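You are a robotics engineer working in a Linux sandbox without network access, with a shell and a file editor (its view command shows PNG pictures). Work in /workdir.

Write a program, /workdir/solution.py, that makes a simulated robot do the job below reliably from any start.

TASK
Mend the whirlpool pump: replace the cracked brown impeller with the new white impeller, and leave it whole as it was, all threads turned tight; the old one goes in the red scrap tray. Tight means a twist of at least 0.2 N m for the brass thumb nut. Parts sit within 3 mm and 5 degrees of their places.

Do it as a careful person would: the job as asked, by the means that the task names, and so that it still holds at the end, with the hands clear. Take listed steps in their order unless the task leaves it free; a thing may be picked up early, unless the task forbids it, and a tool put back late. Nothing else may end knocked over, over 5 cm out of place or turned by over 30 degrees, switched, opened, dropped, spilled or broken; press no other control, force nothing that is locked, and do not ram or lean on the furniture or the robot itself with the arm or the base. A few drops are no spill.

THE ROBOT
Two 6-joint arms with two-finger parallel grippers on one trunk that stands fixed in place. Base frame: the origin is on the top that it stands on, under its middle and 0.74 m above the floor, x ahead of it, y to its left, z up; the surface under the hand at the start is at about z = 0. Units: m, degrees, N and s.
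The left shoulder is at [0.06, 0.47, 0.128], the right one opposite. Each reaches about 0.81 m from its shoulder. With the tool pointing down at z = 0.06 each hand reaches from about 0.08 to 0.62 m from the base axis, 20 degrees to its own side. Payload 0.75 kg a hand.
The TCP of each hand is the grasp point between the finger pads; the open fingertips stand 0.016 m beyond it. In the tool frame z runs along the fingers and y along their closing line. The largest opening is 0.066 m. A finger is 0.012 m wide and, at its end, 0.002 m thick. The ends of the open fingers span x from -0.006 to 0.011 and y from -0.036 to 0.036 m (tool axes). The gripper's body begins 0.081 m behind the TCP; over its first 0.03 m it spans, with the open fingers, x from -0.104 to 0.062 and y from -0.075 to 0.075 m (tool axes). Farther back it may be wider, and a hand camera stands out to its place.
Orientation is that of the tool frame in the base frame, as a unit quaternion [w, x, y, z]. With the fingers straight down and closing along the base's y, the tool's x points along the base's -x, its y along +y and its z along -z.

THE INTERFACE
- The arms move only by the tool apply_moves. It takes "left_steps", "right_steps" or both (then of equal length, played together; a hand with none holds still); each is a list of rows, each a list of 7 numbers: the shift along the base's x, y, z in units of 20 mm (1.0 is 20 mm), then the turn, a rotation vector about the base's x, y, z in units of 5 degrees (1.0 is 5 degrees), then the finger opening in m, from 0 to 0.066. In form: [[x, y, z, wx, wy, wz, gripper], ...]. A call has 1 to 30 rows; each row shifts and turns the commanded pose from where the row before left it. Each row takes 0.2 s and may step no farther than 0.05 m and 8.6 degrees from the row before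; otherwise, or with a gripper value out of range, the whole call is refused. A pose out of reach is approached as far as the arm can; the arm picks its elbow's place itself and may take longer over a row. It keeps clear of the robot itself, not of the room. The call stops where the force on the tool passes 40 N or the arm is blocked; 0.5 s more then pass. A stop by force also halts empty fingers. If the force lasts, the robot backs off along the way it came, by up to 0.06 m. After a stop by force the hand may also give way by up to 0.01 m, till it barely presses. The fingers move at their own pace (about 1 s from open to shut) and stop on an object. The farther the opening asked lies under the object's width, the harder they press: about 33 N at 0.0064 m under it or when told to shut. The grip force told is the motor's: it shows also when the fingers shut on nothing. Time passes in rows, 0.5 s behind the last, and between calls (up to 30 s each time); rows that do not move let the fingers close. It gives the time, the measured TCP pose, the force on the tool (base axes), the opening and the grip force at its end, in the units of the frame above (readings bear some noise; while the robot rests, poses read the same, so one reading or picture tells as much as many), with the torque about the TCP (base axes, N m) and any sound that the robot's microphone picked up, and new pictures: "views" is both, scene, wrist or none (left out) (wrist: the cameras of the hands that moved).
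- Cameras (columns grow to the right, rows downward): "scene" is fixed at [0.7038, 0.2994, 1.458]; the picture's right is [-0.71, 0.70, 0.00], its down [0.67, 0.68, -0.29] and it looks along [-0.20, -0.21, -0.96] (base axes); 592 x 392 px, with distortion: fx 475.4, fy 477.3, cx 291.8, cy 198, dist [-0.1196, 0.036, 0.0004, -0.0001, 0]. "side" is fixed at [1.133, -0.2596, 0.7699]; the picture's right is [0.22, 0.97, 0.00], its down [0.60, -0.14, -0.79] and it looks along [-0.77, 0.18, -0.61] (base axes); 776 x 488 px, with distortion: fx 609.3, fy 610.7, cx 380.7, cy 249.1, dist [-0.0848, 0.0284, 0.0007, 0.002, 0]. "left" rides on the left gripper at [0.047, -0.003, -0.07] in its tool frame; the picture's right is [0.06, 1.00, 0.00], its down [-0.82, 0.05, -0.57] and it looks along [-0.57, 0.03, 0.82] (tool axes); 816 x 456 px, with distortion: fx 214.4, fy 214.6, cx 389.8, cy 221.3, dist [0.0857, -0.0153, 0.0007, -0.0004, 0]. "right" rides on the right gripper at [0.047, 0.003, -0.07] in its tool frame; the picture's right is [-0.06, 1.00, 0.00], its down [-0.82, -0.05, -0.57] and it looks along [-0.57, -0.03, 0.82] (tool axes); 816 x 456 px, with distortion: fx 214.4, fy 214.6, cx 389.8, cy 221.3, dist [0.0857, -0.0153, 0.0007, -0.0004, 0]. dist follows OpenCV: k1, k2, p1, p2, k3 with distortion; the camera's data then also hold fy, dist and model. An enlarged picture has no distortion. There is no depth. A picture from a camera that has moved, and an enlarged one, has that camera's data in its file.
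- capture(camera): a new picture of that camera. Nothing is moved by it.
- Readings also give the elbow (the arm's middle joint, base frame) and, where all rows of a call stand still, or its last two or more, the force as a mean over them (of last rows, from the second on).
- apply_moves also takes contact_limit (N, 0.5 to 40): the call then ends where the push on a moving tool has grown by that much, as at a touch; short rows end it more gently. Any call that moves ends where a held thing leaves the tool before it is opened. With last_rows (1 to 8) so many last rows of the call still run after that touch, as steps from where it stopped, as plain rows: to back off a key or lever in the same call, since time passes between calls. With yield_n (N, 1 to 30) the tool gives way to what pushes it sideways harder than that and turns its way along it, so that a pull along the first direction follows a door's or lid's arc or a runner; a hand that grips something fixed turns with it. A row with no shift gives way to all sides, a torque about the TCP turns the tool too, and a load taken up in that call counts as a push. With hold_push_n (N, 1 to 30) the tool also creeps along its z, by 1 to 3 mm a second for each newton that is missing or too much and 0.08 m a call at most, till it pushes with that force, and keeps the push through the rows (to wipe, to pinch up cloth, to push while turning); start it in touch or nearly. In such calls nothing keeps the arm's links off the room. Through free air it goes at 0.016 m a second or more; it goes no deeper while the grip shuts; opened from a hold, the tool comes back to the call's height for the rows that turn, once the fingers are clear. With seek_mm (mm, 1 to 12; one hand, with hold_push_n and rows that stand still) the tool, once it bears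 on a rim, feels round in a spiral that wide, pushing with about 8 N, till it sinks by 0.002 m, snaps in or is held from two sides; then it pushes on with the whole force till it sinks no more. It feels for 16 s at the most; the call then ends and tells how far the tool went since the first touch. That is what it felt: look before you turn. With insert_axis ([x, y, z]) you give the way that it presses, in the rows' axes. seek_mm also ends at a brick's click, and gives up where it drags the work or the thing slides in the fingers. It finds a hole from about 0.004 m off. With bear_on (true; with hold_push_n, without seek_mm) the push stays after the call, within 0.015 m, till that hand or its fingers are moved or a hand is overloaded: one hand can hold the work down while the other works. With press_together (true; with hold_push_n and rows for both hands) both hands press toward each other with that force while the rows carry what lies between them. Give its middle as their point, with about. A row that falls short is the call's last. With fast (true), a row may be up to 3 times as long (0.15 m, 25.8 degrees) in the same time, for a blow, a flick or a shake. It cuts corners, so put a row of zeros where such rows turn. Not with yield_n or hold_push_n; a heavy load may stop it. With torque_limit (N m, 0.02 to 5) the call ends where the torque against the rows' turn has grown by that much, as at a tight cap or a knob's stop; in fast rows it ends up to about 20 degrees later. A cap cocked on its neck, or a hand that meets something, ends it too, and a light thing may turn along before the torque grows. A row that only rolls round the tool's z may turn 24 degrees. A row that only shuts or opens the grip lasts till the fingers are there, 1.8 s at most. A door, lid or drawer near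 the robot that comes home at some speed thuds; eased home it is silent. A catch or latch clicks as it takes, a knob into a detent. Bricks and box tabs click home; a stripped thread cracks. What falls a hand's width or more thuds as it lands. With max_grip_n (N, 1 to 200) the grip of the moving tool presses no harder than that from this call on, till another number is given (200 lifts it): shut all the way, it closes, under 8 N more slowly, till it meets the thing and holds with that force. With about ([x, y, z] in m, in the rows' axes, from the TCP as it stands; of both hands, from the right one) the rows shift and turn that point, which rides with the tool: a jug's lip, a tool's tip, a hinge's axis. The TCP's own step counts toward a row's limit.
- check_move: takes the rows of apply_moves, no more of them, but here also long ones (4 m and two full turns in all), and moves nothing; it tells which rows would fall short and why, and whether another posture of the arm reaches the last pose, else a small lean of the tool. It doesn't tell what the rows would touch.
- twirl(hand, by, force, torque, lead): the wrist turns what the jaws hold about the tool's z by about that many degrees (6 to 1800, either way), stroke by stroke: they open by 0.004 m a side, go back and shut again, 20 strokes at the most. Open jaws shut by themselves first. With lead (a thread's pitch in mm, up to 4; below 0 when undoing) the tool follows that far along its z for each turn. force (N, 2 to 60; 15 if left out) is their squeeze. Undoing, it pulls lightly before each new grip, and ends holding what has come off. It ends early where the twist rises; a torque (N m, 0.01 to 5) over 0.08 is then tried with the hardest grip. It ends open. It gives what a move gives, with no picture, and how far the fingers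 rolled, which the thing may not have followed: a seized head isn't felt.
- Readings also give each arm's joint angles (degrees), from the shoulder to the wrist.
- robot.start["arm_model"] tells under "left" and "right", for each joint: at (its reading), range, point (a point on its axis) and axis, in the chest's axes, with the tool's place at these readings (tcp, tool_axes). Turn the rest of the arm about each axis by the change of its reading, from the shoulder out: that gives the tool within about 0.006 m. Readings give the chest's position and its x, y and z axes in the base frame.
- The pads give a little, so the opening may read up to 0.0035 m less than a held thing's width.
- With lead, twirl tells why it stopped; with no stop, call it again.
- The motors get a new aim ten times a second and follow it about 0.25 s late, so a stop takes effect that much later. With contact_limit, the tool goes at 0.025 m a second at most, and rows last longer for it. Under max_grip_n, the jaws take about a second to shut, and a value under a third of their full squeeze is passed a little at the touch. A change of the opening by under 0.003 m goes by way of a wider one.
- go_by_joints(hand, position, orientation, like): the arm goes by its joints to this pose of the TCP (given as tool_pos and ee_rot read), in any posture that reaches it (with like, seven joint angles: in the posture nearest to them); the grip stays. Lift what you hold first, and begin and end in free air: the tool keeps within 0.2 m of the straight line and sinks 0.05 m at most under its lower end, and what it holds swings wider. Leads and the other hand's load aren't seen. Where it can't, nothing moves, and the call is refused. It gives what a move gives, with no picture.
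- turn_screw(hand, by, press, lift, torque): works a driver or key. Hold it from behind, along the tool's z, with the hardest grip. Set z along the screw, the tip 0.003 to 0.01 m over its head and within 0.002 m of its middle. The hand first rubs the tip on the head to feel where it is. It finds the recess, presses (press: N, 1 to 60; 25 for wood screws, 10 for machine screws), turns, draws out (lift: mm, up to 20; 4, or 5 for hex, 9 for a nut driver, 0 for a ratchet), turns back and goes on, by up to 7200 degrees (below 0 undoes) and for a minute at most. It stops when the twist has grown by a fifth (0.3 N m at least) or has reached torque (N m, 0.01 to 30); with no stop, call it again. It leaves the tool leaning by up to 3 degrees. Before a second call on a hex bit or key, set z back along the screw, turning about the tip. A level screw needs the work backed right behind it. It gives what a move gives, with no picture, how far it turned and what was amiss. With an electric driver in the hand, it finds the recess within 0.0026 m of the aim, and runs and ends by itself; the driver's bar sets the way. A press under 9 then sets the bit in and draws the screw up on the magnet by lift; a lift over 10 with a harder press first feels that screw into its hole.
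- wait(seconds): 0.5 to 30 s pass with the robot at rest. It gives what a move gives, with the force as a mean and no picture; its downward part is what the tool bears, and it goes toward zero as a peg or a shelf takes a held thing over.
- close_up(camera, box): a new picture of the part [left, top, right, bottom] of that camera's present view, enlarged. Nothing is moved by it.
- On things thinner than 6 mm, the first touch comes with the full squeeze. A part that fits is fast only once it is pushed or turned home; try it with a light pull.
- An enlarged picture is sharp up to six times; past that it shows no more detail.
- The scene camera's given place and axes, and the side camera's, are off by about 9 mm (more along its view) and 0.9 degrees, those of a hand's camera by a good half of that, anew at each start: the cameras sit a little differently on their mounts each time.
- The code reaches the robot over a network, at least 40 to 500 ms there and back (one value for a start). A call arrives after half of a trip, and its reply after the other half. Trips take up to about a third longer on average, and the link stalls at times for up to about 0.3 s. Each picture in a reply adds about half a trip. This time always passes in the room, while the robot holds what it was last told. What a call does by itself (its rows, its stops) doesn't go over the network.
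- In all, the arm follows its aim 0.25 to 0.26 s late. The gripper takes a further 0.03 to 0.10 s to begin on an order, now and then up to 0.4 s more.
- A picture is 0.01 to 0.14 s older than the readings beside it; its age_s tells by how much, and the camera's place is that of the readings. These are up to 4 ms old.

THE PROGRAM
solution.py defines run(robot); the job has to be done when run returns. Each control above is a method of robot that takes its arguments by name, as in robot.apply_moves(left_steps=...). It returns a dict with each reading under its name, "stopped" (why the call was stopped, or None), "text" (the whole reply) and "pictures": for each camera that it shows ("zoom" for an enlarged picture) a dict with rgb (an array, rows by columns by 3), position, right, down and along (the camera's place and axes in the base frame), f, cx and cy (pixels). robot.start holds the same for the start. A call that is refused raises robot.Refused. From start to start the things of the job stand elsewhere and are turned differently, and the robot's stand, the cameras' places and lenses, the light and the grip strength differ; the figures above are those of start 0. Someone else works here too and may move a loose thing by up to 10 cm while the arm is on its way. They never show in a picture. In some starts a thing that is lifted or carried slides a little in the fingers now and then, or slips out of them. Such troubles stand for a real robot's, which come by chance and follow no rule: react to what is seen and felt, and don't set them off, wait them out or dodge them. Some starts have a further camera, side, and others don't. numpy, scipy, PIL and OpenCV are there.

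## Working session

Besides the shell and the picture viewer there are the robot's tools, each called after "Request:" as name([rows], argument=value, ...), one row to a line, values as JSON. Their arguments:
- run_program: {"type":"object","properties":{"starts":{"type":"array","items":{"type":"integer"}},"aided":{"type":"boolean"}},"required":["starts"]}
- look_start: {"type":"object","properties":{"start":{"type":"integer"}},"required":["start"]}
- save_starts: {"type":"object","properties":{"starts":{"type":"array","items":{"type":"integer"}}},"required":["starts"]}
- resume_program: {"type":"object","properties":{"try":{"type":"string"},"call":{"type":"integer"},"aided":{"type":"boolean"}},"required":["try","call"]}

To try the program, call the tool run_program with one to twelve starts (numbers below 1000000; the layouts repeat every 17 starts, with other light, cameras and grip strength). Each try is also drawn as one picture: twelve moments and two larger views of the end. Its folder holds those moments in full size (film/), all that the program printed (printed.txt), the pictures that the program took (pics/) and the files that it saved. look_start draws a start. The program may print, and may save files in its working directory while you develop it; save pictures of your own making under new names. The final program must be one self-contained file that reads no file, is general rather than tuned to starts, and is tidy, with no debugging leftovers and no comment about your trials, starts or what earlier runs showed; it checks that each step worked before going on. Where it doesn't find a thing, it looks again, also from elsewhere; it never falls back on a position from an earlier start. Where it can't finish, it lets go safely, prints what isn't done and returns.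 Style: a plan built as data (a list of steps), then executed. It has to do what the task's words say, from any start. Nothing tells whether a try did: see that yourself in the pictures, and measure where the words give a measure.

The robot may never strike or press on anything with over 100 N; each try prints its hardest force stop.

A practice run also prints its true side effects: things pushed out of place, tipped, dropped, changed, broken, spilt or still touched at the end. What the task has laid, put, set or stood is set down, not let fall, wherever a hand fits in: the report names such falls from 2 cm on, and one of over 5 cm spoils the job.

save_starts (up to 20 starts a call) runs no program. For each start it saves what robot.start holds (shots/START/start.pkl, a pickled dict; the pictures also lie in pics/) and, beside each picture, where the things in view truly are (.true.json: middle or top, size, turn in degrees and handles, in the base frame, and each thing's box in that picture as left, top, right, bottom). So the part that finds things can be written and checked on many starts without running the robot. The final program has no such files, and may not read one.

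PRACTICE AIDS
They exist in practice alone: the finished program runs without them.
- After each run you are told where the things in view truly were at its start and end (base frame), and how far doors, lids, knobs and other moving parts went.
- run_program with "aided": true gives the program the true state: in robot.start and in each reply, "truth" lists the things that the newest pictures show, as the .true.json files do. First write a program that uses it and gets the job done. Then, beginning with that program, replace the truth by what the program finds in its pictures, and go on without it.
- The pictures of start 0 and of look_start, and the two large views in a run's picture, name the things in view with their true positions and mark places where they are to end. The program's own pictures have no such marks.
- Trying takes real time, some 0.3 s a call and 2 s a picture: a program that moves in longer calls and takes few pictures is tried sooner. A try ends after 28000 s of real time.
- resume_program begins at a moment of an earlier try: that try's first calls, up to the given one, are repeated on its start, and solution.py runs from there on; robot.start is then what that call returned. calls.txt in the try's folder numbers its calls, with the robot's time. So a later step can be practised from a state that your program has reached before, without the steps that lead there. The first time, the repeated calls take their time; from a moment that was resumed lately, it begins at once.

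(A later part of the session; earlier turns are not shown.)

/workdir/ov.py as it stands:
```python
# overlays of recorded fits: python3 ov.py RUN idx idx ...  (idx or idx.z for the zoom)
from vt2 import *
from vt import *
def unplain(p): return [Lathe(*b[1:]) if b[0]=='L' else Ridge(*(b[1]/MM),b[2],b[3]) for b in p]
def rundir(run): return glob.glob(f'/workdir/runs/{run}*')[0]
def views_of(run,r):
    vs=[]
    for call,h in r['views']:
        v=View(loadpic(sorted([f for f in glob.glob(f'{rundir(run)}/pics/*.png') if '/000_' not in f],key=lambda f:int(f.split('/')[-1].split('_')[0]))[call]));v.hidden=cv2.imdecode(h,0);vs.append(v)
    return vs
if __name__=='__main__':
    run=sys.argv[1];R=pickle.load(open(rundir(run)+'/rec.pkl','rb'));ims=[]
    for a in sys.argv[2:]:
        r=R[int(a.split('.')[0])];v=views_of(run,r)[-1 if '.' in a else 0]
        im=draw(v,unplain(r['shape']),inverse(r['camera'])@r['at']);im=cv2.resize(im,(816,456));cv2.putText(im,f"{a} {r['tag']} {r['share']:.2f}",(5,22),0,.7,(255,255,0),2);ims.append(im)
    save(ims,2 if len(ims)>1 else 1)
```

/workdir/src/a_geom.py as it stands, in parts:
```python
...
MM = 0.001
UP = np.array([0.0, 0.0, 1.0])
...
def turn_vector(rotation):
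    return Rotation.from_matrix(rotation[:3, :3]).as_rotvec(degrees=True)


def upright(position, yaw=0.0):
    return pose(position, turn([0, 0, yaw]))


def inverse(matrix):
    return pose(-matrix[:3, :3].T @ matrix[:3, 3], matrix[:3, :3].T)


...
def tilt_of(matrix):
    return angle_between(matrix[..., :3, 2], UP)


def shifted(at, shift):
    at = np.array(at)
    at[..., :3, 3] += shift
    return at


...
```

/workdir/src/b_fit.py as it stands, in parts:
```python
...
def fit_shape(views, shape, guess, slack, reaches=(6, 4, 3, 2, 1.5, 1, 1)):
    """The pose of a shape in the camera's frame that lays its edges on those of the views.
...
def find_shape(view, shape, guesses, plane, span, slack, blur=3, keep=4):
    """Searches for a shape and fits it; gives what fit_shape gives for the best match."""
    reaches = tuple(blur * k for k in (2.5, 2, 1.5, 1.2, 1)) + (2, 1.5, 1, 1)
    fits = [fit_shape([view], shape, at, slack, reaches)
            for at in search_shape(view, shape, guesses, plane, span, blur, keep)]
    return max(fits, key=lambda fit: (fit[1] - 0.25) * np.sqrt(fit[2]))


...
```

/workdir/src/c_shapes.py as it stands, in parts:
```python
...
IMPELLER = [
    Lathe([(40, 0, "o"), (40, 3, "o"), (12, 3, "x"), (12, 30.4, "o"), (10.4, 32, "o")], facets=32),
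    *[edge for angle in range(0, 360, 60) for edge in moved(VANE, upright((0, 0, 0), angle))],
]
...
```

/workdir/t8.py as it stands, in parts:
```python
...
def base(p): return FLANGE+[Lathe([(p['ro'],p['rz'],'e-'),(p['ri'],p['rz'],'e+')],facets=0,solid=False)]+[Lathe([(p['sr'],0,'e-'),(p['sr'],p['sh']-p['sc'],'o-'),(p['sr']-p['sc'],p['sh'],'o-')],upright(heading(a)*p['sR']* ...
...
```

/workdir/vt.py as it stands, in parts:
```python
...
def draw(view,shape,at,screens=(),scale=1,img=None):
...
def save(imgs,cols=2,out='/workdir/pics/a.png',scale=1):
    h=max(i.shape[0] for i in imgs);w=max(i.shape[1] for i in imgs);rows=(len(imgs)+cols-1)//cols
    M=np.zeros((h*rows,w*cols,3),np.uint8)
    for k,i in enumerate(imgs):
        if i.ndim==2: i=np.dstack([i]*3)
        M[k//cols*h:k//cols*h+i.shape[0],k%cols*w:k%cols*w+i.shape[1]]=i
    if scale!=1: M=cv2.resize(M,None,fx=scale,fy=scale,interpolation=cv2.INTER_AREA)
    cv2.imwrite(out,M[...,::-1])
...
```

View /workdir/pics/b.png

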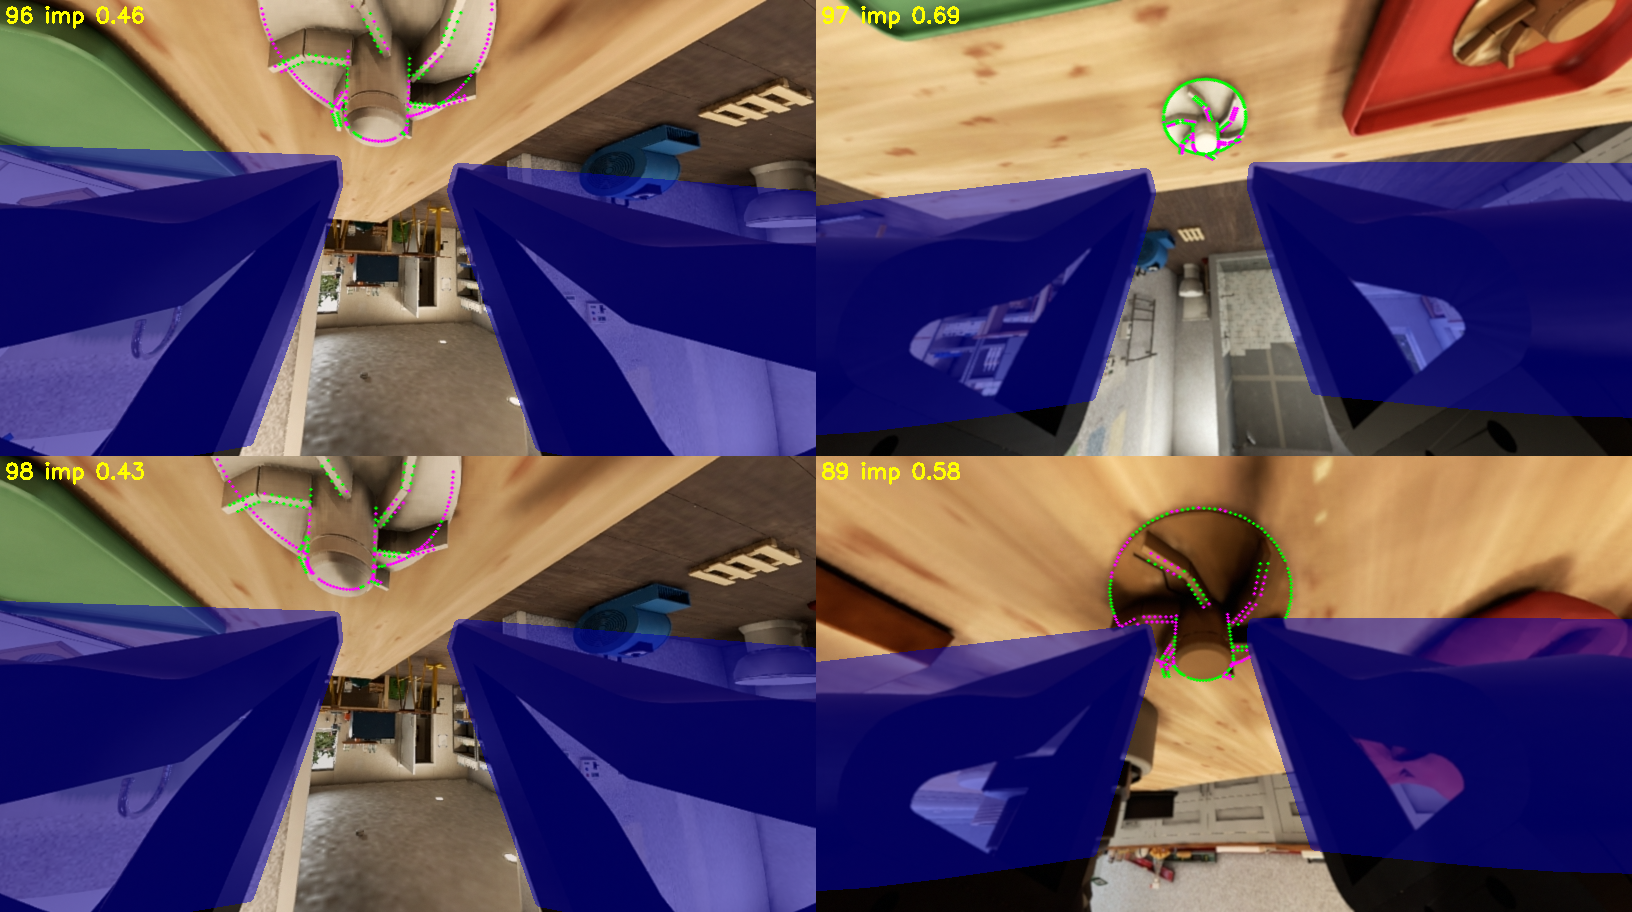

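View /workdir/pics/a.png

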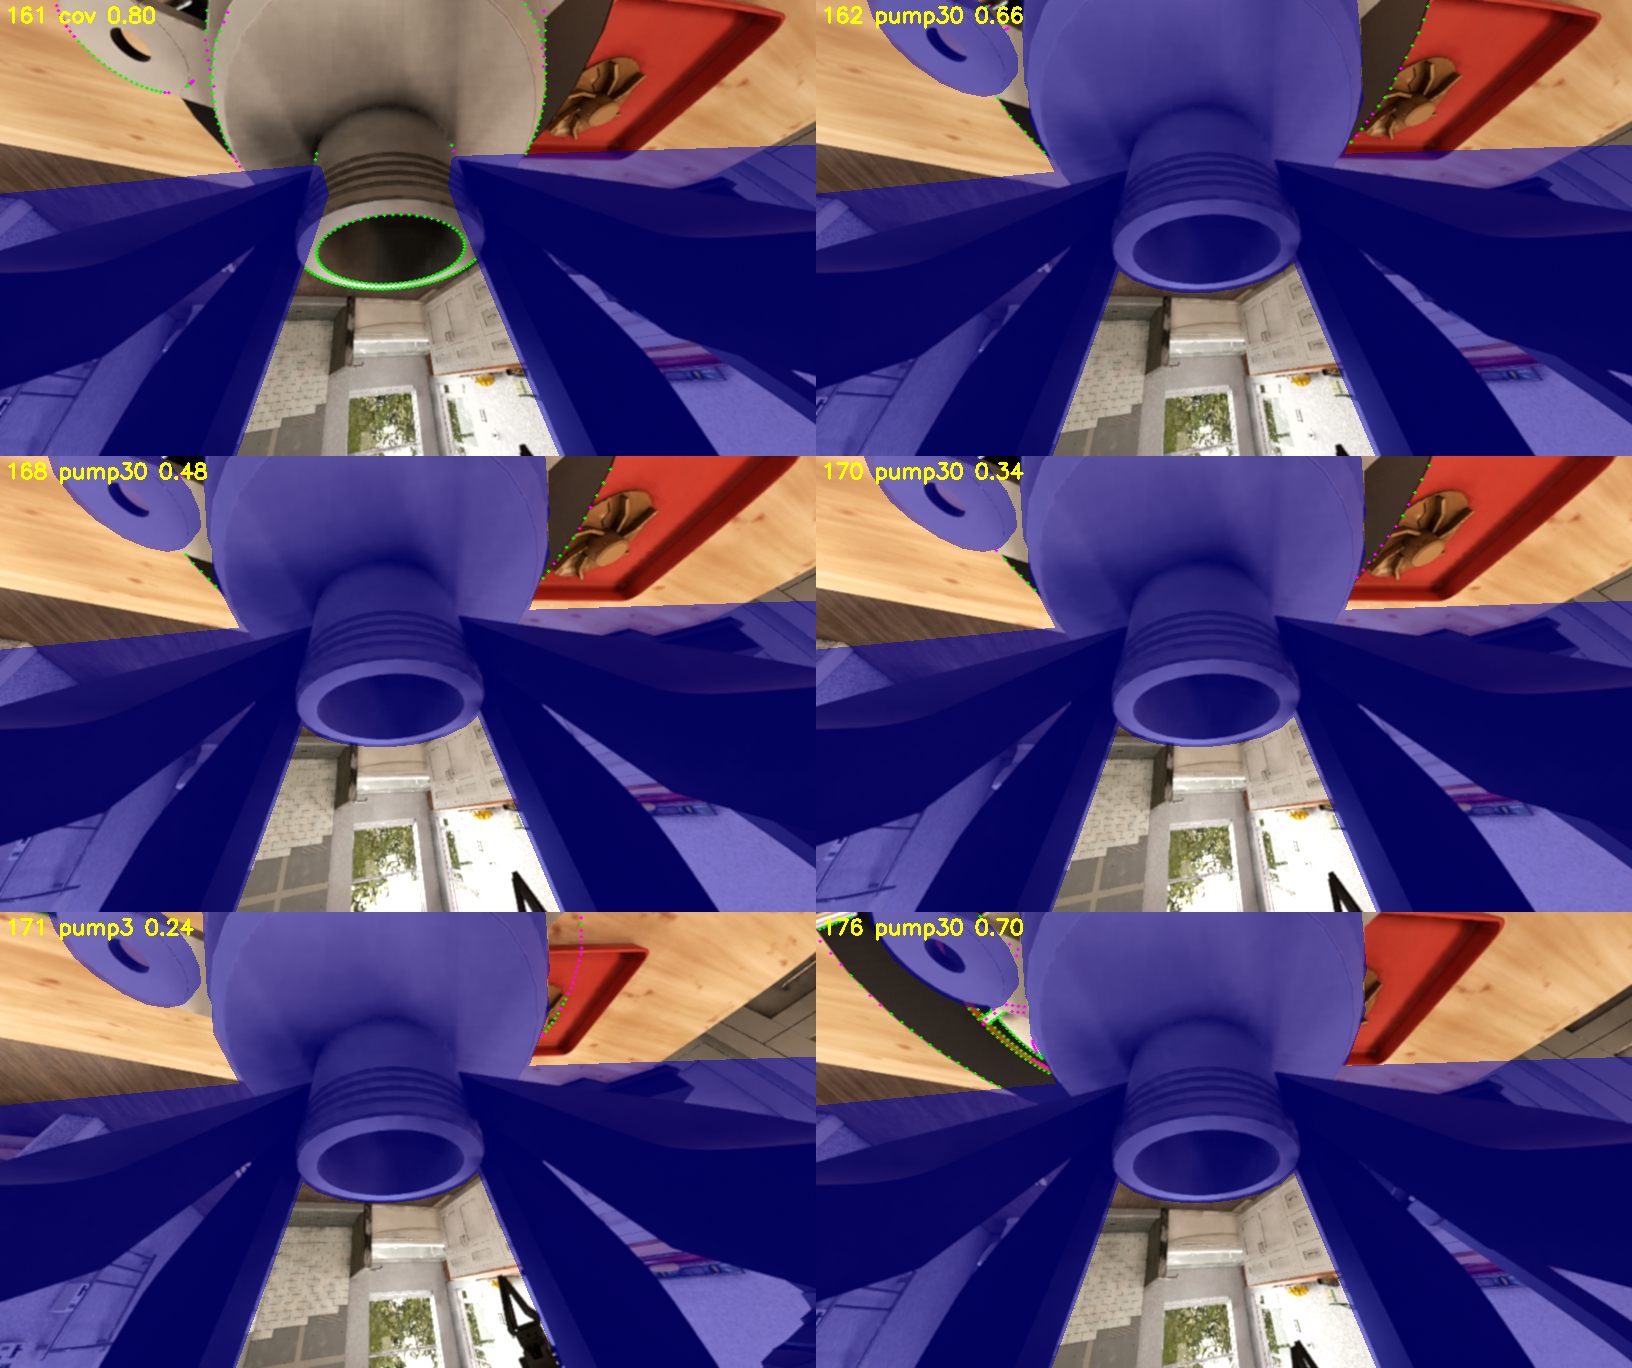

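```bash
cd /workdir && awk '$1>=14 && $1<=62' runs/020_start5/log.txt | cut -c1-170 | grep -v twist | head -70; echo; awk '$1>=56 && $1<=84' runs/020_start6/log.txt | cut -c1-170 | grep -v twist
```

```text
  14   51.1   >l 27 p[322.8 16.9 222.4] y-120 l10 lag[-0.4 1.8 -0.2] [0.8 1.4 0.2] w44.8 F[-12.2, 16.9, -9.0] T0.07 
  15   51.1   TRUTH tray 516 -177 7 y135 t0
  15   51.1   #3 pump12 0.82 [375.9 69.9 139.7] y126.9 ax(-0.3,-0.2)
  15   51.1   #4 nut 0.84 [313.5 22.7 144.8] y-143.1 ax(-0.5,0.2)
  15   51.1   = see_pump [-0.3 78.2 5.6] y90.0 ax(0.4,-0.1)
  15   51.1   REHEARSE first nut 
  16   56.0    >l 7 p[314.2 27.0 214.2] y-120 l10 lag[0.6 3.1 2.5] [ 0.6  1.  -0.1] w44.8 F[-4.4, 6.7, -1.8] T-0.02 
  17   58.2    >l 7 p[312.8 24.1 212.3] y-120 l10 lag[-0.1 3.3 3.1] [0.3 0.9 0.2] w44.8 F[-2.4, 3.9, 0.8] T-0.03 
  19   58.2    #5 nut 0.82 [312.8 22.2 145.4] y-143.1 ax(-0.3,0.4)
  20   61.0    >l 5 p[313.1 21.6 198.3] y-89 l10 lag[1.0 0.6 -10.9] [ 1.1  1.9 -0.3] w44.8 F[6.3, -9.1, -0.9] T-0.02 
  22   61.0    #6 nut 0.87 [312.7 21.9 143.6] y-143.1 ax(0.2,0.5)
  23   64.2    >l 5 p[311.2 20.8 199.0] y-58 l11 lag[-0.2 0.0 -10.2] [ 0.9  1.6 -0.1] w44.8 F[9.2, -17.9, 5.6] T-0.01 
  25   64.2    #7 nut 0.89 [312.4 22.2 142.6] y-143.1 ax(0.1,0.7)
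  26   67.2    >l 5 p[309.0 23.3 208.8] y-27 l14 lag[-1.8 3.1 -0.4] [ 0.1  0.5 -0.3] w44.8 F[-6.4, 14.2, -6.8] T0.01 
  28   67.2    #8 nut 0.87 [312.7 23.6 141.9] y-143.1 ax(-0.3,0.3)
  29   70.3    >l 5 p[309.6 21.6 209.1] y5 l15 lag[-1.0 2.2 -0.1] [ 0.1 -0.  -0.3] w44.8 F[-6.0, 16.5, -7.8] T-0.03 
  31   70.3    #9 nut 0.87 [313.2 24.0 140.9] y-143.1 ax(-0.4,-0.0)
  32   76.0    >l 18 p[311.2 23.3 208.0] y-120 l10 lag[-1.7 2.5 -1.2] [0.9 1.4 0.2] w44.8 F[-10.5, 14.8, -6.5] T0.02 
  34   76.0    #10 nut 0.81 [312.8 22.6 144.9] y-143.1 ax(-0.3,0.4)
  35   79.8   >l 7 p[313.0 22.8 212.8] y-120 l10 lag[-0.1 2.2 3.8] [ 0.4  0.8 -0.1] w44.8 F[-0.7, 0.4, 3.8] T0.00 
  36   82.2   >l 7 p[313.4 24.4 210.1] y-120 l10 lag[0.2 3.2 1.7] [0.4 1.2 0. ] w44.8 F[-0.9, 2.8, 2.4] T0.00 
  38   82.2   #11 nut 0.81 [312.6 22.0 145.2] y-143.1 ax(-0.2,0.3)
  39   84.5   >l 3 p[313.8 23.7 177.6] y-120 l10 lag[0.6 2.5 -2.8] [1.1 1.7 0.3] w44.8 F[7.8, -10.1, 4.8] T0.04 
  41   84.5   #12 nut 0.81 [312.9 22.2 145.6] y-143.1 ax(0.1,0.2)
  42   90.4  >l 19 p[310.3 24.5 174.3] y5 l10 lag[-2.4 1.8 -4.8] [ 0.5  0.3 -0.6] w25.1 F[-6.5, 13.3, -6.6] T-0.03 
  44   98.5  >l 30 p[313.5 23.9 176.0] y-120 l10 lag[0.3 2.7 -4.4] [1.  1.8 0.2] w38.2 F[7.2, -9.4, 4.4] T-0.00 
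  45   98.5  TRUTH moto 378 65 81 y124 t0 | cove 379 66 167 y124 t0 | nut 314 22 160 y-108 t0 | nut 441 19 160 y124 t0 | nut 359 141 160 y124 t0 | impe 378 65 155 y124 t0
  46   98.5  #13 nut 0.81 [311.7 23.1 145.7] y-143.1 ax(-0.3,-0.1)
  46   98.5  = recentre 0.01083
  47  104.6  >l 19 p[308.9 25.6 171.1] y6 l9 lag[-2.9 2.8 -11.0] [1.2 1.  0.3] w24.4 F[-9.1, 20.5, -15.6] T0.05 
  49  112.6  >l 30 p[313.3 22.6 178.9] y-120 l10 lag[1.0 1.3 -4.5] [1.2 1.7 0.4] w38.1 F[8.0, -12.1, 5.1] T0.01 
  50  117.7  >l 19 p[310.4 26.5 175.2] y6 l10 lag[-1.4 3.7 -6.9] [1.  0.3 0.1] w25.1 F[-6.7, 14.6, -2.1] T-0.01 
  52  125.7  >l 30 p[312.7 22.7 176.2] y-120 l10 lag[0.4 1.4 -7.2] [1.2 1.8 0.1] w38.1 F[8.3, -13.5, 4.8] T0.02 
  53  130.5  >l 19 p[309.5 28.7 171.8] y6 l9 lag[-2.3 5.9 -10.3] [1.7 0.9 0.2] w22.8 F[-10.9, 22.4, -9.2] T-0.04 
  55  138.5  >l 30 p[312.5 23.3 201.9] y-120 l11 lag[0.2 2.0 18.5] [-1.2  0.2  0.4] w38.0 F[4.2, -4.7, 22.6] T0.05 
  56  138.5  TRUTH moto 373 66 81 y121 t0 | cove 374 66 167 y121 t0 | nut 306 26 161 y-68 t0 | nut 434 17 160 y121 t0 | nut 358 143 160 y121 t0 | impe 373 66 155 y121 t0
  57  138.5  #14 nut 0.84 [303.7 26.2 146.3] y-143.1 ax(0.2,0.5)
  57  138.5  = recentre 0.0114
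  58  145.6  >l 19 p[313.9 32.3 198.1] y6 l11 lag[5.1 6.5 19.0] [-1.5 -1.6  0.3] w0.0 F[-5.3, 16.0, 12.4] T-0.08 
  58  145.6  !!TROUBLE the fingers have no nut between them
  58  145.6 RECOVER
  59  147.2  >l 1 p[306.5 26.0 181.4] y5 l10 lag[-2.3 0.2 2.3] [-0.1 -0.4 -0.2] w45.3 F[1.9, -3.9, 4.4] T-0.02 
  60  149.0  >l 5 p[305.6 26.6 223.9] y6 l10 lag[-3.2 0.8 -0.2] [ 0.1 -0.2  0.2] w45.3 F[-8.2, 16.1, -7.3] T-0.01 
  60  149.0 UNSCREW first nut
  60  149.0  SET_ROUND first nut 1
  60  149.0   = stance (left 0 -221.2 98.8)
  62  160.3   >l 36 p[303.0 27.3 236.0] y-221 l1 lag[-0.8 0.9 4.7] [1.4 0.5 0.2] w45.3 F[0.9, -1.6, 5.4] T-0.00 

  56  119.2  #13 nut 0.85 [119.3 -137.4 150.7] y-127.6 ax(-0.4,0.0)
  57  121.4  >r 1 p[119.3 -137.0 187.1] y-80 l1 lag[-0.0 -3.4 -2.0] [-1.7 -0.5  0.3] w38.1 F[-0.8, -8.6, -4.2] T0.01 
  57  121.4  = recentre 0.0121
  58  125.2  >r 15 p[119.4 -136.7 187.4] y-121 l1 lag[0.1 -3.1 -1.7] [-1.6  0.2 -0.3] w25.6 F[-1.6, -7.0, -0.2] T0.04 
  59  129.0  >r 15 p[119.0 -137.6 186.6] y-80 l1 lag[-0.3 -4.0 -2.5] [-1.8 -0.4  0.3] w38.0 F[-1.0, -6.2, -4.6] T0.00 
  60  129.0  TRUTH nut 127 -136 166 y-177 t0 | nut 251 -104 160 y140 t0 | nut 139 -9 160 y140 t0
  61  129.0  #14 nut 0.85 [119.6 -137.5 150.9] y-127.6 ax(-0.8,0.0)
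  62  131.1  >r 1 p[118.9 -137.2 187.3] y-80 l1 lag[-0.5 -3.8 -2.5] [-1.8 -0.4  0.3] w38.0 F[-0.4, -6.8, -5.5] T0.00 
  62  131.1  = recentre 0.0123
  63  132.7  >r 5 p[119.3 -135.7 231.0] y-80 l1 lag[-0.1 -2.3 -6.8] [-2.3 -0.3  0.3] w45.0 F[-0.7, -2.4, -6.5] T0.04 
  63  132.7 PICK first nut
  63  132.7  = best_grip (right 79.91 0)
  64  143.2  >r 26 p[118.8 -136.7 234.1] y80 l-1 lag[-0.3 0.7 -1.8] [-0.6  0.6 -0. ] w45.0 F[2.0, 10.8, 5.2] T-0.03 
  65  143.2  TRUTH impe 177 -76 155 y140 t0 | tray 85 121 15 y130 t0 | leaf 395 -428 133 y130 t0
  65  143.2  #15 pump12 0.83 [166.8 -74.2 139.3] y142.5 ax(0.1,-0.3)
  65  143.2  #16 nut 0.85 [119.0 -136.7 152.0] y-127.5 ax(0.7,0.1)
  65  143.2  = see_pump [0.0 78.6 13.0] y90.0 ax(-0.2,-0.6)
  66  148.6  >r 7 p[119.3 -136.6 219.1] y80 l1 lag[-1.6 -1.1 3.1] [0.5 0.7 0.1] w45.0 F[0.0, 1.3, 4.5] T-0.00 
  68  148.6  #17 nut 0.87 [119.6 -136.8 152.4] y-127.5 ax(0.0,-0.2)
  69  150.2  >r 3 p[119.6 -136.9 189.8] y80 l1 lag[-1.3 -1.4 3.4] [0.4 0.6 0.1] w45.0 F[0.3, 0.7, 5.0] T-0.01 
  70  150.2  TRUTH tray 523 -248 7 y132 t0
  71  150.2  #18 nut 0.84 [120.0 -135.9 152.2] y-127.5 ax(-0.0,-0.3)
  72  151.8  >r 1 p[120.4 -137.3 188.7] y80 l1 lag[-0.5 -1.8 2.3] [0.3 0.4 0.1] w25.1 F[-0.2, -0.7, 5.3] T-0.03 
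  73  152.6  >r 1 p[119.9 -137.5 190.6] y80 l1 lag[-1.0 -2.0 -1.8] [0.3 0.5 0.1] w25.1 F[-1.9, -4.8, -5.5] T0.04 
  74  153.4  >r 1 p[120.1 -137.9 195.5] y80 l1 lag[-0.8 -2.4 -2.9] [-0.   0.7  0.3] w25.1 F[-1.6, -4.6, -7.4] T0.02 
  75  154.4  >r 1 p[119.8 -138.7 200.0] y80 l0 lag[-1.1 -3.2 -4.4] [-0.4  0.8  0.3] w25.1 F[-2.1, -5.9, -6.9] T-0.00 
  76  154.4  TRUTH nut 127 -138 177 y-176 t2
  77  154.4  #19 nut 0.88 [119.3 -137.4 162.9] y-127.3 ax(1.4,-0.5)
  77  154.4  #20 pump11 0.88 [167.6 -74.3 139.4] y141.9 ax(0.4,0.3)
  77  154.4  = see_pump [-0.8 79.7 22.9] y90.7 ax(-1.2,-0.0)
  78  156.5  >r 4 p[120.0 -137.8 231.8] y80 l0 lag[-0.9 -2.3 -5.6] [-0.7  0.9  0.3] w0.1 F[-1.8, -2.6, -6.4] T0.00 
  78  156.5  !!TROUBLE the first nut slipped out of the fingers
  78  156.5 RECOVER
  79  157.9  >r 1 p[121.0 -137.8 233.2] y80 l0 lag[0.1 -2.3 -4.2] [-0.7  0.6 -0.1] w45.0 F[-0.5, -3.7, -5.9] T-0.02 
  80  159.6  >r 5 p[120.5 -137.9 280.0] y80 l1 lag[-0.4 -2.4 -2.4] [-0.1  0.4 -0. ] w45.0 F[-2.5, -8.9, -7.0] T0.01 
  80  159.6 PICK first nut
  80  159.6  LOCATE first nut
  81  164.4   >r 9 p[100.8 -180.4 157.1] y65 l20 lag[0.4 -2.9 3.3] [0.6 0.3 0.3] w45.0 F[0.9, 0.2, 5.5] T-0.02 
  82  164.4   TRUTH nut 127 -136 166 y-171 t0
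  83  164.4   #21 nut 0.52 [187.4 -116.0 -6.5] y-127.3 ax(0.9,-0.7)
  83  164.4  !!TROUBLE no arm can take the first nut
  83  164.4 RECOVER
  84  167.1  >r 1 p[100.1 -180.4 156.4] y65 l20 lag[-0.3 -2.9 2.6] [0.5 0.2 0.2] w60.0 F[-0.1, -0.1, 4.0] T0.02 
```

```bash
cd /workdir && cp -r src bak/src4 && for r in 0 14 6 5; do echo "== $r"; grep -oE '#[0-9]+ (pump[0-9]+|nut|imp|cov) [0-9.]+' runs/020_start$r/log.txt | awk '{t=$2; if (t ~ /pump/) t="pump"; a[t]=a[t] " " substr($3,3)} END {for (k in a) print k, a[k]}'; done; cat vt2.py | head -30; cat ed.py
```

```text
== 0
nut  85 84 88 86 87 86 88 89 86 89 88 92 83 85 77 84 86 83 90 86 87 88 85 88 87 86 89 86 89 89 84 84 86 88 87 84 89 85 87 84 86 89 87 86 89 88 83 82 83 86 85 87 83 82 87 89 84 83 83 84 87 84 83 84 87 84 84 86 86 86 81 88 80 84 82 85 86 83 80 84 82 42 89 82
imp  83 78 76 75 71 70 73 79 89 67 63 51 47 58 61 61 63 62 62 61 61 63
pump  79 86 84 77 84 76 79 88 88 79 65 65 65 73 59 62 59 85 87 87 82 83 72 63 67 30 56 70 74 77 77 62 71 70 66 63 56 48 34 24 55 37 70 22 36 09 00 26 28 10 14 26 78 51 44 32 44 46 30 69 49 33 28 62 28 76 29 34 26 60 28
cov  69 74 77 77 77 74 69 76 73 76 75 79 77 76 82 82 79 80 79 80 80 80 77 79 77 78 78 78 76 77 79 78 78 78 77 76 77 79 77 79 79 79 77 77 77 77 74 75
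== 14
nut  78 81 84 84 83 85 86 84 87 87 86 88 87 80 87 82 81 83 83 83 82 83 83 84 85 82 82 82 82 81 81 81 82 83 82 86 83 78 82 80 80 82 85 83 84 86 83 83 86 85 83 84 87 85 83
imp  78 74 65 70 69 69 67 73 77 69 68 58 61 67 67 65 69 68 46 69 43 68 44 68 47 68 50 69 45
pump  63 72 70 75 83 80 73 74 75 73 75 65 70 63 79 84
cov  74 71 72 79 78 68 76
== 6
nut  83 82 81 80 84 85 84 85 84 85 85 85 87 84 88 52
pump  68 76 72 79 83 88
== 5
nut  84 82 87 89 87 87 81 81 81 81 84 82 85 87 86 86 85 85 85 85 84 83 88 88 92 91 85 80 85 83 86 91 85 92 85 89 87 87 88 88 87 65 91 91 88 89 81 84 83 85 78 87 89 87 84 86 33 88 84 86 88 85 88 87 88 87 36 86 25 35 51
pump  78 81 82 82 71 82 74 77 86 89 80 38 80 57 61 59 50
from vt import *
loadsrc('e_room','f_eyes','g_job','h_plan')
def sub(f,a,b):
    s=open(f).read();assert s.count(a)==1,(f,a,s.count(a));open(f,'w').write(s.replace(a,b))
def cut(f,a,b,new):
    "replace from marker a up to (not including) marker b (None: end of file)"
    s=open(f).read();assert s.count(a)==1,(f,a,s.count(a));i=s.index(a);j=len(s) if b is None else s.index(b,i+1);open(f,'w').write(s[:i]+new+s[j:])
```

```bash
cd /workdir && awk '$1>=392 && $1<=455' runs/020_start0/log.txt | cut -c1-170 | grep -v twist | grep -v '>r 1 ' | head -70
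```

```text
 392  922.0  >l 7 p[300.9 11.7 194.6] y-64 l-1 lag[2.4 1.6 1.4] [-0.2  0.8  0.1] w44.5 F[-6.2, 11.8, -4.2] T0.00 
 393  924.5  >l 7 p[298.8 12.6 199.4] y-63 l-0 lag[2.4 2.4 1.5] [0.  0.6 0.1] w44.5 F[-6.8, 13.7, -4.6] T0.03 
 394  924.5  TRUTH impe 295 9 155 y107 t0
 394  924.5  #110 imp 0.78 [298.9 12.6 138.7] y106.9 ax(-0.4,0.3)
 395  926.9  >l 3 p[299.1 12.0 166.9] y-63 l-1 lag[2.7 1.8 -4.3] [0.7 1.  0.1] w44.2 F[11.1, -19.2, 9.7] T-0.01 
 396  926.9  TRUTH impe 561 -96 16 y-178 t0
 396  926.9  #111 imp 0.76 [298.8 12.9 138.7] y106.6 ax(-0.3,0.1)
 397  929.2  >l 1 p[299.3 11.8 167.3] y-63 l-0 lag[2.9 1.6 -3.9] [0.3 0.7 0.2] w22.5 F[0.0, 1.4, 0.9] T0.07 
 398  930.4  >l 1 p[298.8 12.1 171.6] y-63 l-1 lag[2.4 1.9 -5.6] [0.6 0.9 0.1] w22.5 F[-6.2, 13.4, -9.5] T0.06  heard: pop
 399  931.5  >l 1 p[298.9 12.0 181.1] y-63 l-1 lag[2.5 1.8 -2.1] [0.3 0.8 0.1] w22.5 F[-8.7, 15.9, -8.0] T-0.00 
 400  931.5  TRUTH nut 237 296 19 y-166 t0 | impe 294 10 169 y107 t0
 400  931.5  #112 imp 0.75 [298.5 13.0 152.5] y106.6 ax(0.0,0.3)
 400  931.5  #113 pump5 0.87 [298.7 12.3 134.5] y106.0 ax(-0.0,-0.1)
 400  931.5  = see_pump [0.8 0.1 18.1] y0.7 ax(0.4,-0.2)
 401  934.1  >l 3 p[296.8 15.7 209.0] y-63 l-1 lag[2.5 1.3 -4.2] [0.5 1.  0.3] w22.5 F[-6.8, 14.2, -6.9] T0.02 
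 402  939.8 >l 15 p[221.0 233.9 185.2] y-51 l0 lag[-0.8 0.3 5.2] [-0.4  0.5 -0.4] w22.5 F[1.8, -3.8, 4.4] T0.00 
 403  939.8 TRUTH impe 216 230 173 y119 t1
 403  939.8 #114 imp 0.71 [220.3 234.1 156.1] y118.1 ax(-0.1,1.1)
 404  939.8 TRUTH nut 121 -156 19 y59 t0
 404  939.8 pattern red 3 0.84 [111.3 166.9 0.0] y58.0 ax(0.0,0.0)
 404  939.8 PUT_DOWN brown impeller
 405  939.8  #115 imp 0.70 [220.3 234.0 156.1] y117.9 ax(-0.2,1.0)
 406  946.9  >l 10 p[112.0 167.3 84.7] y-71 l-1 lag[0.2 1.3 6.6] [-0.4  0.6  0.2] w22.2 F[-0.2, -2.0, 3.8] T-0.06 
 407  946.9  TRUTH impe 105 163 73 y97 t1
 407  946.9  #116 imp 0.73 [111.2 168.2 55.3] y96.5 ax(0.5,1.0)
 408  949.4  >l 4 p[112.2 166.6 49.0] y-70 l-1 lag[0.3 1.1 7.6] [-0.5  0.6 -0.2] w22.2 F[0.1, -1.7, 5.3] T-0.04 
 409  950.6  >l 1 p[112.2 166.9 45.0] y-70 l-1 lag[0.3 1.4 6.6] [-0.5  0.6 -0.1] w22.2 F[0.6, -1.8, 4.8] T-0.06 
 410  951.7  >l 1 p[112.2 166.7 42.5] y-70 l-1 lag[0.3 1.2 7.1] [-0.5  0.6 -0.1] w22.2 F[-0.1, -2.2, 4.0] T-0.06 
 411  952.9  >l 1 p[112.2 166.4 39.1] y-70 l-1 lag[0.3 0.9 6.7] [-0.5  0.6 -0.1] w22.2 F[0.1, -2.0, 5.0] T-0.06 
 412  954.1  >l 1 p[112.3 166.2 36.5] y-70 l-1 lag[0.4 0.7 7.1] [-0.5  0.6 -0.1] w22.2 F[0.8, -1.4, 4.6] T-0.05 
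 413  955.3  >l 1 p[112.4 166.9 33.0] y-70 l-1 lag[0.5 1.4 6.6] [-0.5  0.6 -0.1] w22.2 F[0.3, -1.7, 4.9] T-0.02 
 414  956.4  >l 1 p[112.4 165.9 32.5] y-69 l-1 lag[0.5 0.4 9.1] [-0.7  0.5  0.2] w22.2 F[0.0, -0.2, 11.0] T0.03 
 414  956.4  LET_GO left
 415  958.2   >l 2 p[110.6 165.6 31.9] y-70 l-1 lag[-1.5 0.8 7.0] [-0.6  0.6 -0.1] w43.7 F[-2.1, -0.5, 8.3] T0.01 
 416  960.2   >l 5 p[110.4 171.8 66.4] y-70 l-3 lag[-1.7 7.0 -3.5] [ 1.2  0.9 -0.1] w44.3 F[-1.2, -0.4, -6.6] T0.00 
 417  960.2  TRUTH impe 113 166 20 y98 t0
 417  960.2  #117 imp 0.79 [118.9 170.7 1.1] y97.3 ax(-0.1,1.5)
 418  965.7 >l 7 p[113.4 163.0 158.1] y-80 l-1 lag[0.5 6.0 -1.9] [1.2 0.9 0.2] w44.3 F[-0.4, 4.2, -3.6] T0.00 
 419  965.7 #118 imp 0.89 [120.1 169.9 0.6] y97.5 ax(0.1,1.1)
 420  965.7 pattern red 3 0.86 [104.1 163.1 0.0] y148.3 ax(0.0,0.0)
 420  965.7 SLIP_ON white impeller 0.026 0.004 20 0.0007
 420  965.7  PICK white impeller
 420  965.7   = best_grip (right 36.6 40)
 421  975.5   >l 15 p[300.0 469.9 330.4] y-0 l14 lag[1.7 -0.1 -1.4] [-0.7  0.8 -0.1] w44.3 F[0.3, -1.5, -6.7] T-0.01 
 422  983.0   >r 25 p[555.9 -104.9 75.0] y37 l39 lag[-5.1 -7.0 -2.4] [-0.1  1.3  0.8] w43.3 F[-13.0, -9.1, 1.8] T0.00 
 423  983.0   #119 imp 0.67 [560.9 -98.9 2.4] y2.3 ax(-1.2,-1.3)
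 424  987.7   >r 7 p[554.1 -100.9 57.3] y37 l40 lag[-3.6 -1.6 4.4] [0.5 0.7 1. ] w43.3 F[1.9, 3.0, 4.4] T0.03 
 425  990.2   >r 7 p[556.4 -101.9 61.8] y37 l40 lag[-4.0 -1.3 4.4] [0.2 0.7 0.9] w43.3 F[-1.3, -0.3, 2.6] T-0.03 
 426  990.2   #120 imp 0.63 [561.2 -99.0 2.3] y2.2 ax(-1.3,-1.2)
 427  992.6   >r 3 p[556.0 -102.5 36.5] y37 l40 lag[-4.4 -1.9 6.3] [0.1 0.8 1. ] w43.3 F[1.8, 2.8, 6.0] T0.06 
 428  992.6   #121 imp 0.51 [561.2 -99.7 2.6] y2.3 ax(-1.7,-1.4)
 430  996.9   >r 5 p[551.8 -106.1 53.3] y37 l37 lag[-8.6 -5.5 -21.9] [-1.2  2.8  1.1] w22.5 F[0.6, 0.8, -9.2] T-0.08 
 431  996.9  TRUTH impe 555 -100 33 y-178 t2
 431  996.9  #122 imp 0.47 [554.8 -104.1 19.4] y2.5 ax(0.0,-0.3)
 431  996.9  #123 imp 0.58 [556.2 -103.0 19.7] y2.0 ax(1.9,1.3)
 432 1005.5  >r 20 p[297.3 4.2 216.5] y81 l38 lag[-0.1 -1.4 -7.3] [-1.4  1.6  0.7] w22.5 F[6.4, 10.2, -0.5] T-0.04 
 433 1005.5  TRUTH impe 299 9 195 y-134 t2 | nut 328 238 19 y-163 t0
 433 1005.5  #124 imp 0.61 [297.6 9.9 183.0] y46.5 ax(1.7,1.7)
 433 1005.5  #125 imp 0.61 [297.6 9.8 183.0] y46.5 ax(1.7,1.8)
 433 1005.5  #126 pump5 0.87 [294.1 10.6 138.3] y111.1 ax(0.3,0.0)
 433 1005.5  = see_pump [-1.9 -2.8 44.7] y-64.6 ax(1.0,-1.9)
 433 1005.5  ALIGN white impeller [-0.0 -0.0 31.0] y-60.0 ax(-0.0,-0.0) 0.0007
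 434 1011.1   >r 7 p[294.0 2.7 204.0] y86 l40 lag[-3.5 -2.7 5.8] [0.1 0.8 1.1] w22.5 F[-0.8, -0.7, 2.9] T-0.02 
 435 1013.7   >r 7 p[293.6 3.6 203.5] y86 l39 lag[-3.7 -2.6 6.1] [-0.2  0.9  1.2] w22.5 F[-0.5, -0.2, 2.9] T-0.08 
 436 1013.7   TRUTH cove -22 -213 32 y154 t0 | impe 294 9 182 y-129 t1 | leaf 378 -398 133 y140 t0
 436 1013.7   #127 imp 0.63 [294.2 10.2 170.1] y51.2 ax(0.2,0.2)
 436 1013.7   #128 pump5 0.82 [294.9 10.4 138.9] y111.1 ax(-0.1,-0.0)
 436 1013.7   = see_pump [0.1 0.7 31.2] y-59.9 ax(0.1,-0.3)
 437 1017.0   >r 7 p[294.4 3.5 204.0] y86 l40 lag[-3.4 -2.6 6.5] [-0.1  0.9  1.2] w22.5 F[1.4, 1.1, 4.6] T0.03 
 438 1017.0   TRUTH moto 295 9 81 y107 t0 | impe 295 9 182 y-129 t1 | tray 98 160 15 y150 t0 | tray 516 -248 7 y135 t0
```

```bash
cd /workdir && export OMP_NUM_THREADS=1 && cat > t20.py <<'EOF'
from ov import *
run='020_start14';R=pickle.load(open(rundir(run)+'/rec.pkl','rb'));ims=[]
for k in (96,98):
    r=R[k];vs=views_of(run,r);cam=r['camera'];base=inverse(cam)
    g0=upright([556,-75,0])*1;g0[:3,3]=r['at'][:3,3]*[1,1,0]
    for zs,sl in (((-12,-4,4,12),[8,8,8,6,6,6]),):
        gs=[shifted(g0,UP*z*MM)@upright((0,0,0),y) for z in zs for y in range(-30,30,10)]
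        for keep in (4,10):
            at,share,n=find_shape(vs[0],IMPELLER,base@np.array(gs),base,.03,np.array(sl,float),keep=keep)
            print(k,keep,share,n,(cam@at)[:3,3]*1000,turn_vector(cam@at),tilt_of(cam@at))
    at,share,n=fit_shape(vs,IMPELLER,at,np.array(sl,float))
    print(share,n,(cam@at)[:3,3]*1000,tilt_of(cam@at))
    im=draw(vs[0],IMPELLER,at,scale=3);ims.append(im[:520,550:1650])
r=R[89];vs=views_of(run,r);ims.append(draw(vs[0],IMPELLER,inverse(r['camera'])@r['at'],scale=3)[100:720,650:1750])
run='020_start0';R=pickle.load(open(rundir(run)+'/rec.pkl','rb'))
r=R[121];vs=views_of(run,r);ims.append(draw(vs[0],IMPELLER,inverse(r['camera'])@r['at'],scale=3)[100:720,650:1750])
save(ims,2,scale=.75)
EOF
python3 t20.py
```

```text
96 4 0.6254208522734109 226 [554.585 -81.355  10.17 ] [-3.483 -3.563 13.619] 4.970539760926623
96 10 0.6254208522734109 226 [554.585 -81.355  10.17 ] [-3.483 -3.563 13.619] 4.970539760926623
0.6252989077904831 226 [554.665 -81.388  10.123] 5.1045779660025845
98 4 0.6032936255177987 208 [555.265 -81.403  10.739] [-2.048 -1.93  17.201] 2.8036066143790563
98 10 0.6032936255177987 208 [555.265 -81.403  10.739] [-2.048 -1.93  17.201] 2.8036066143790563
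0.6225218280045397 209 [555.186 -81.37   10.735] 2.9607038345158756
```

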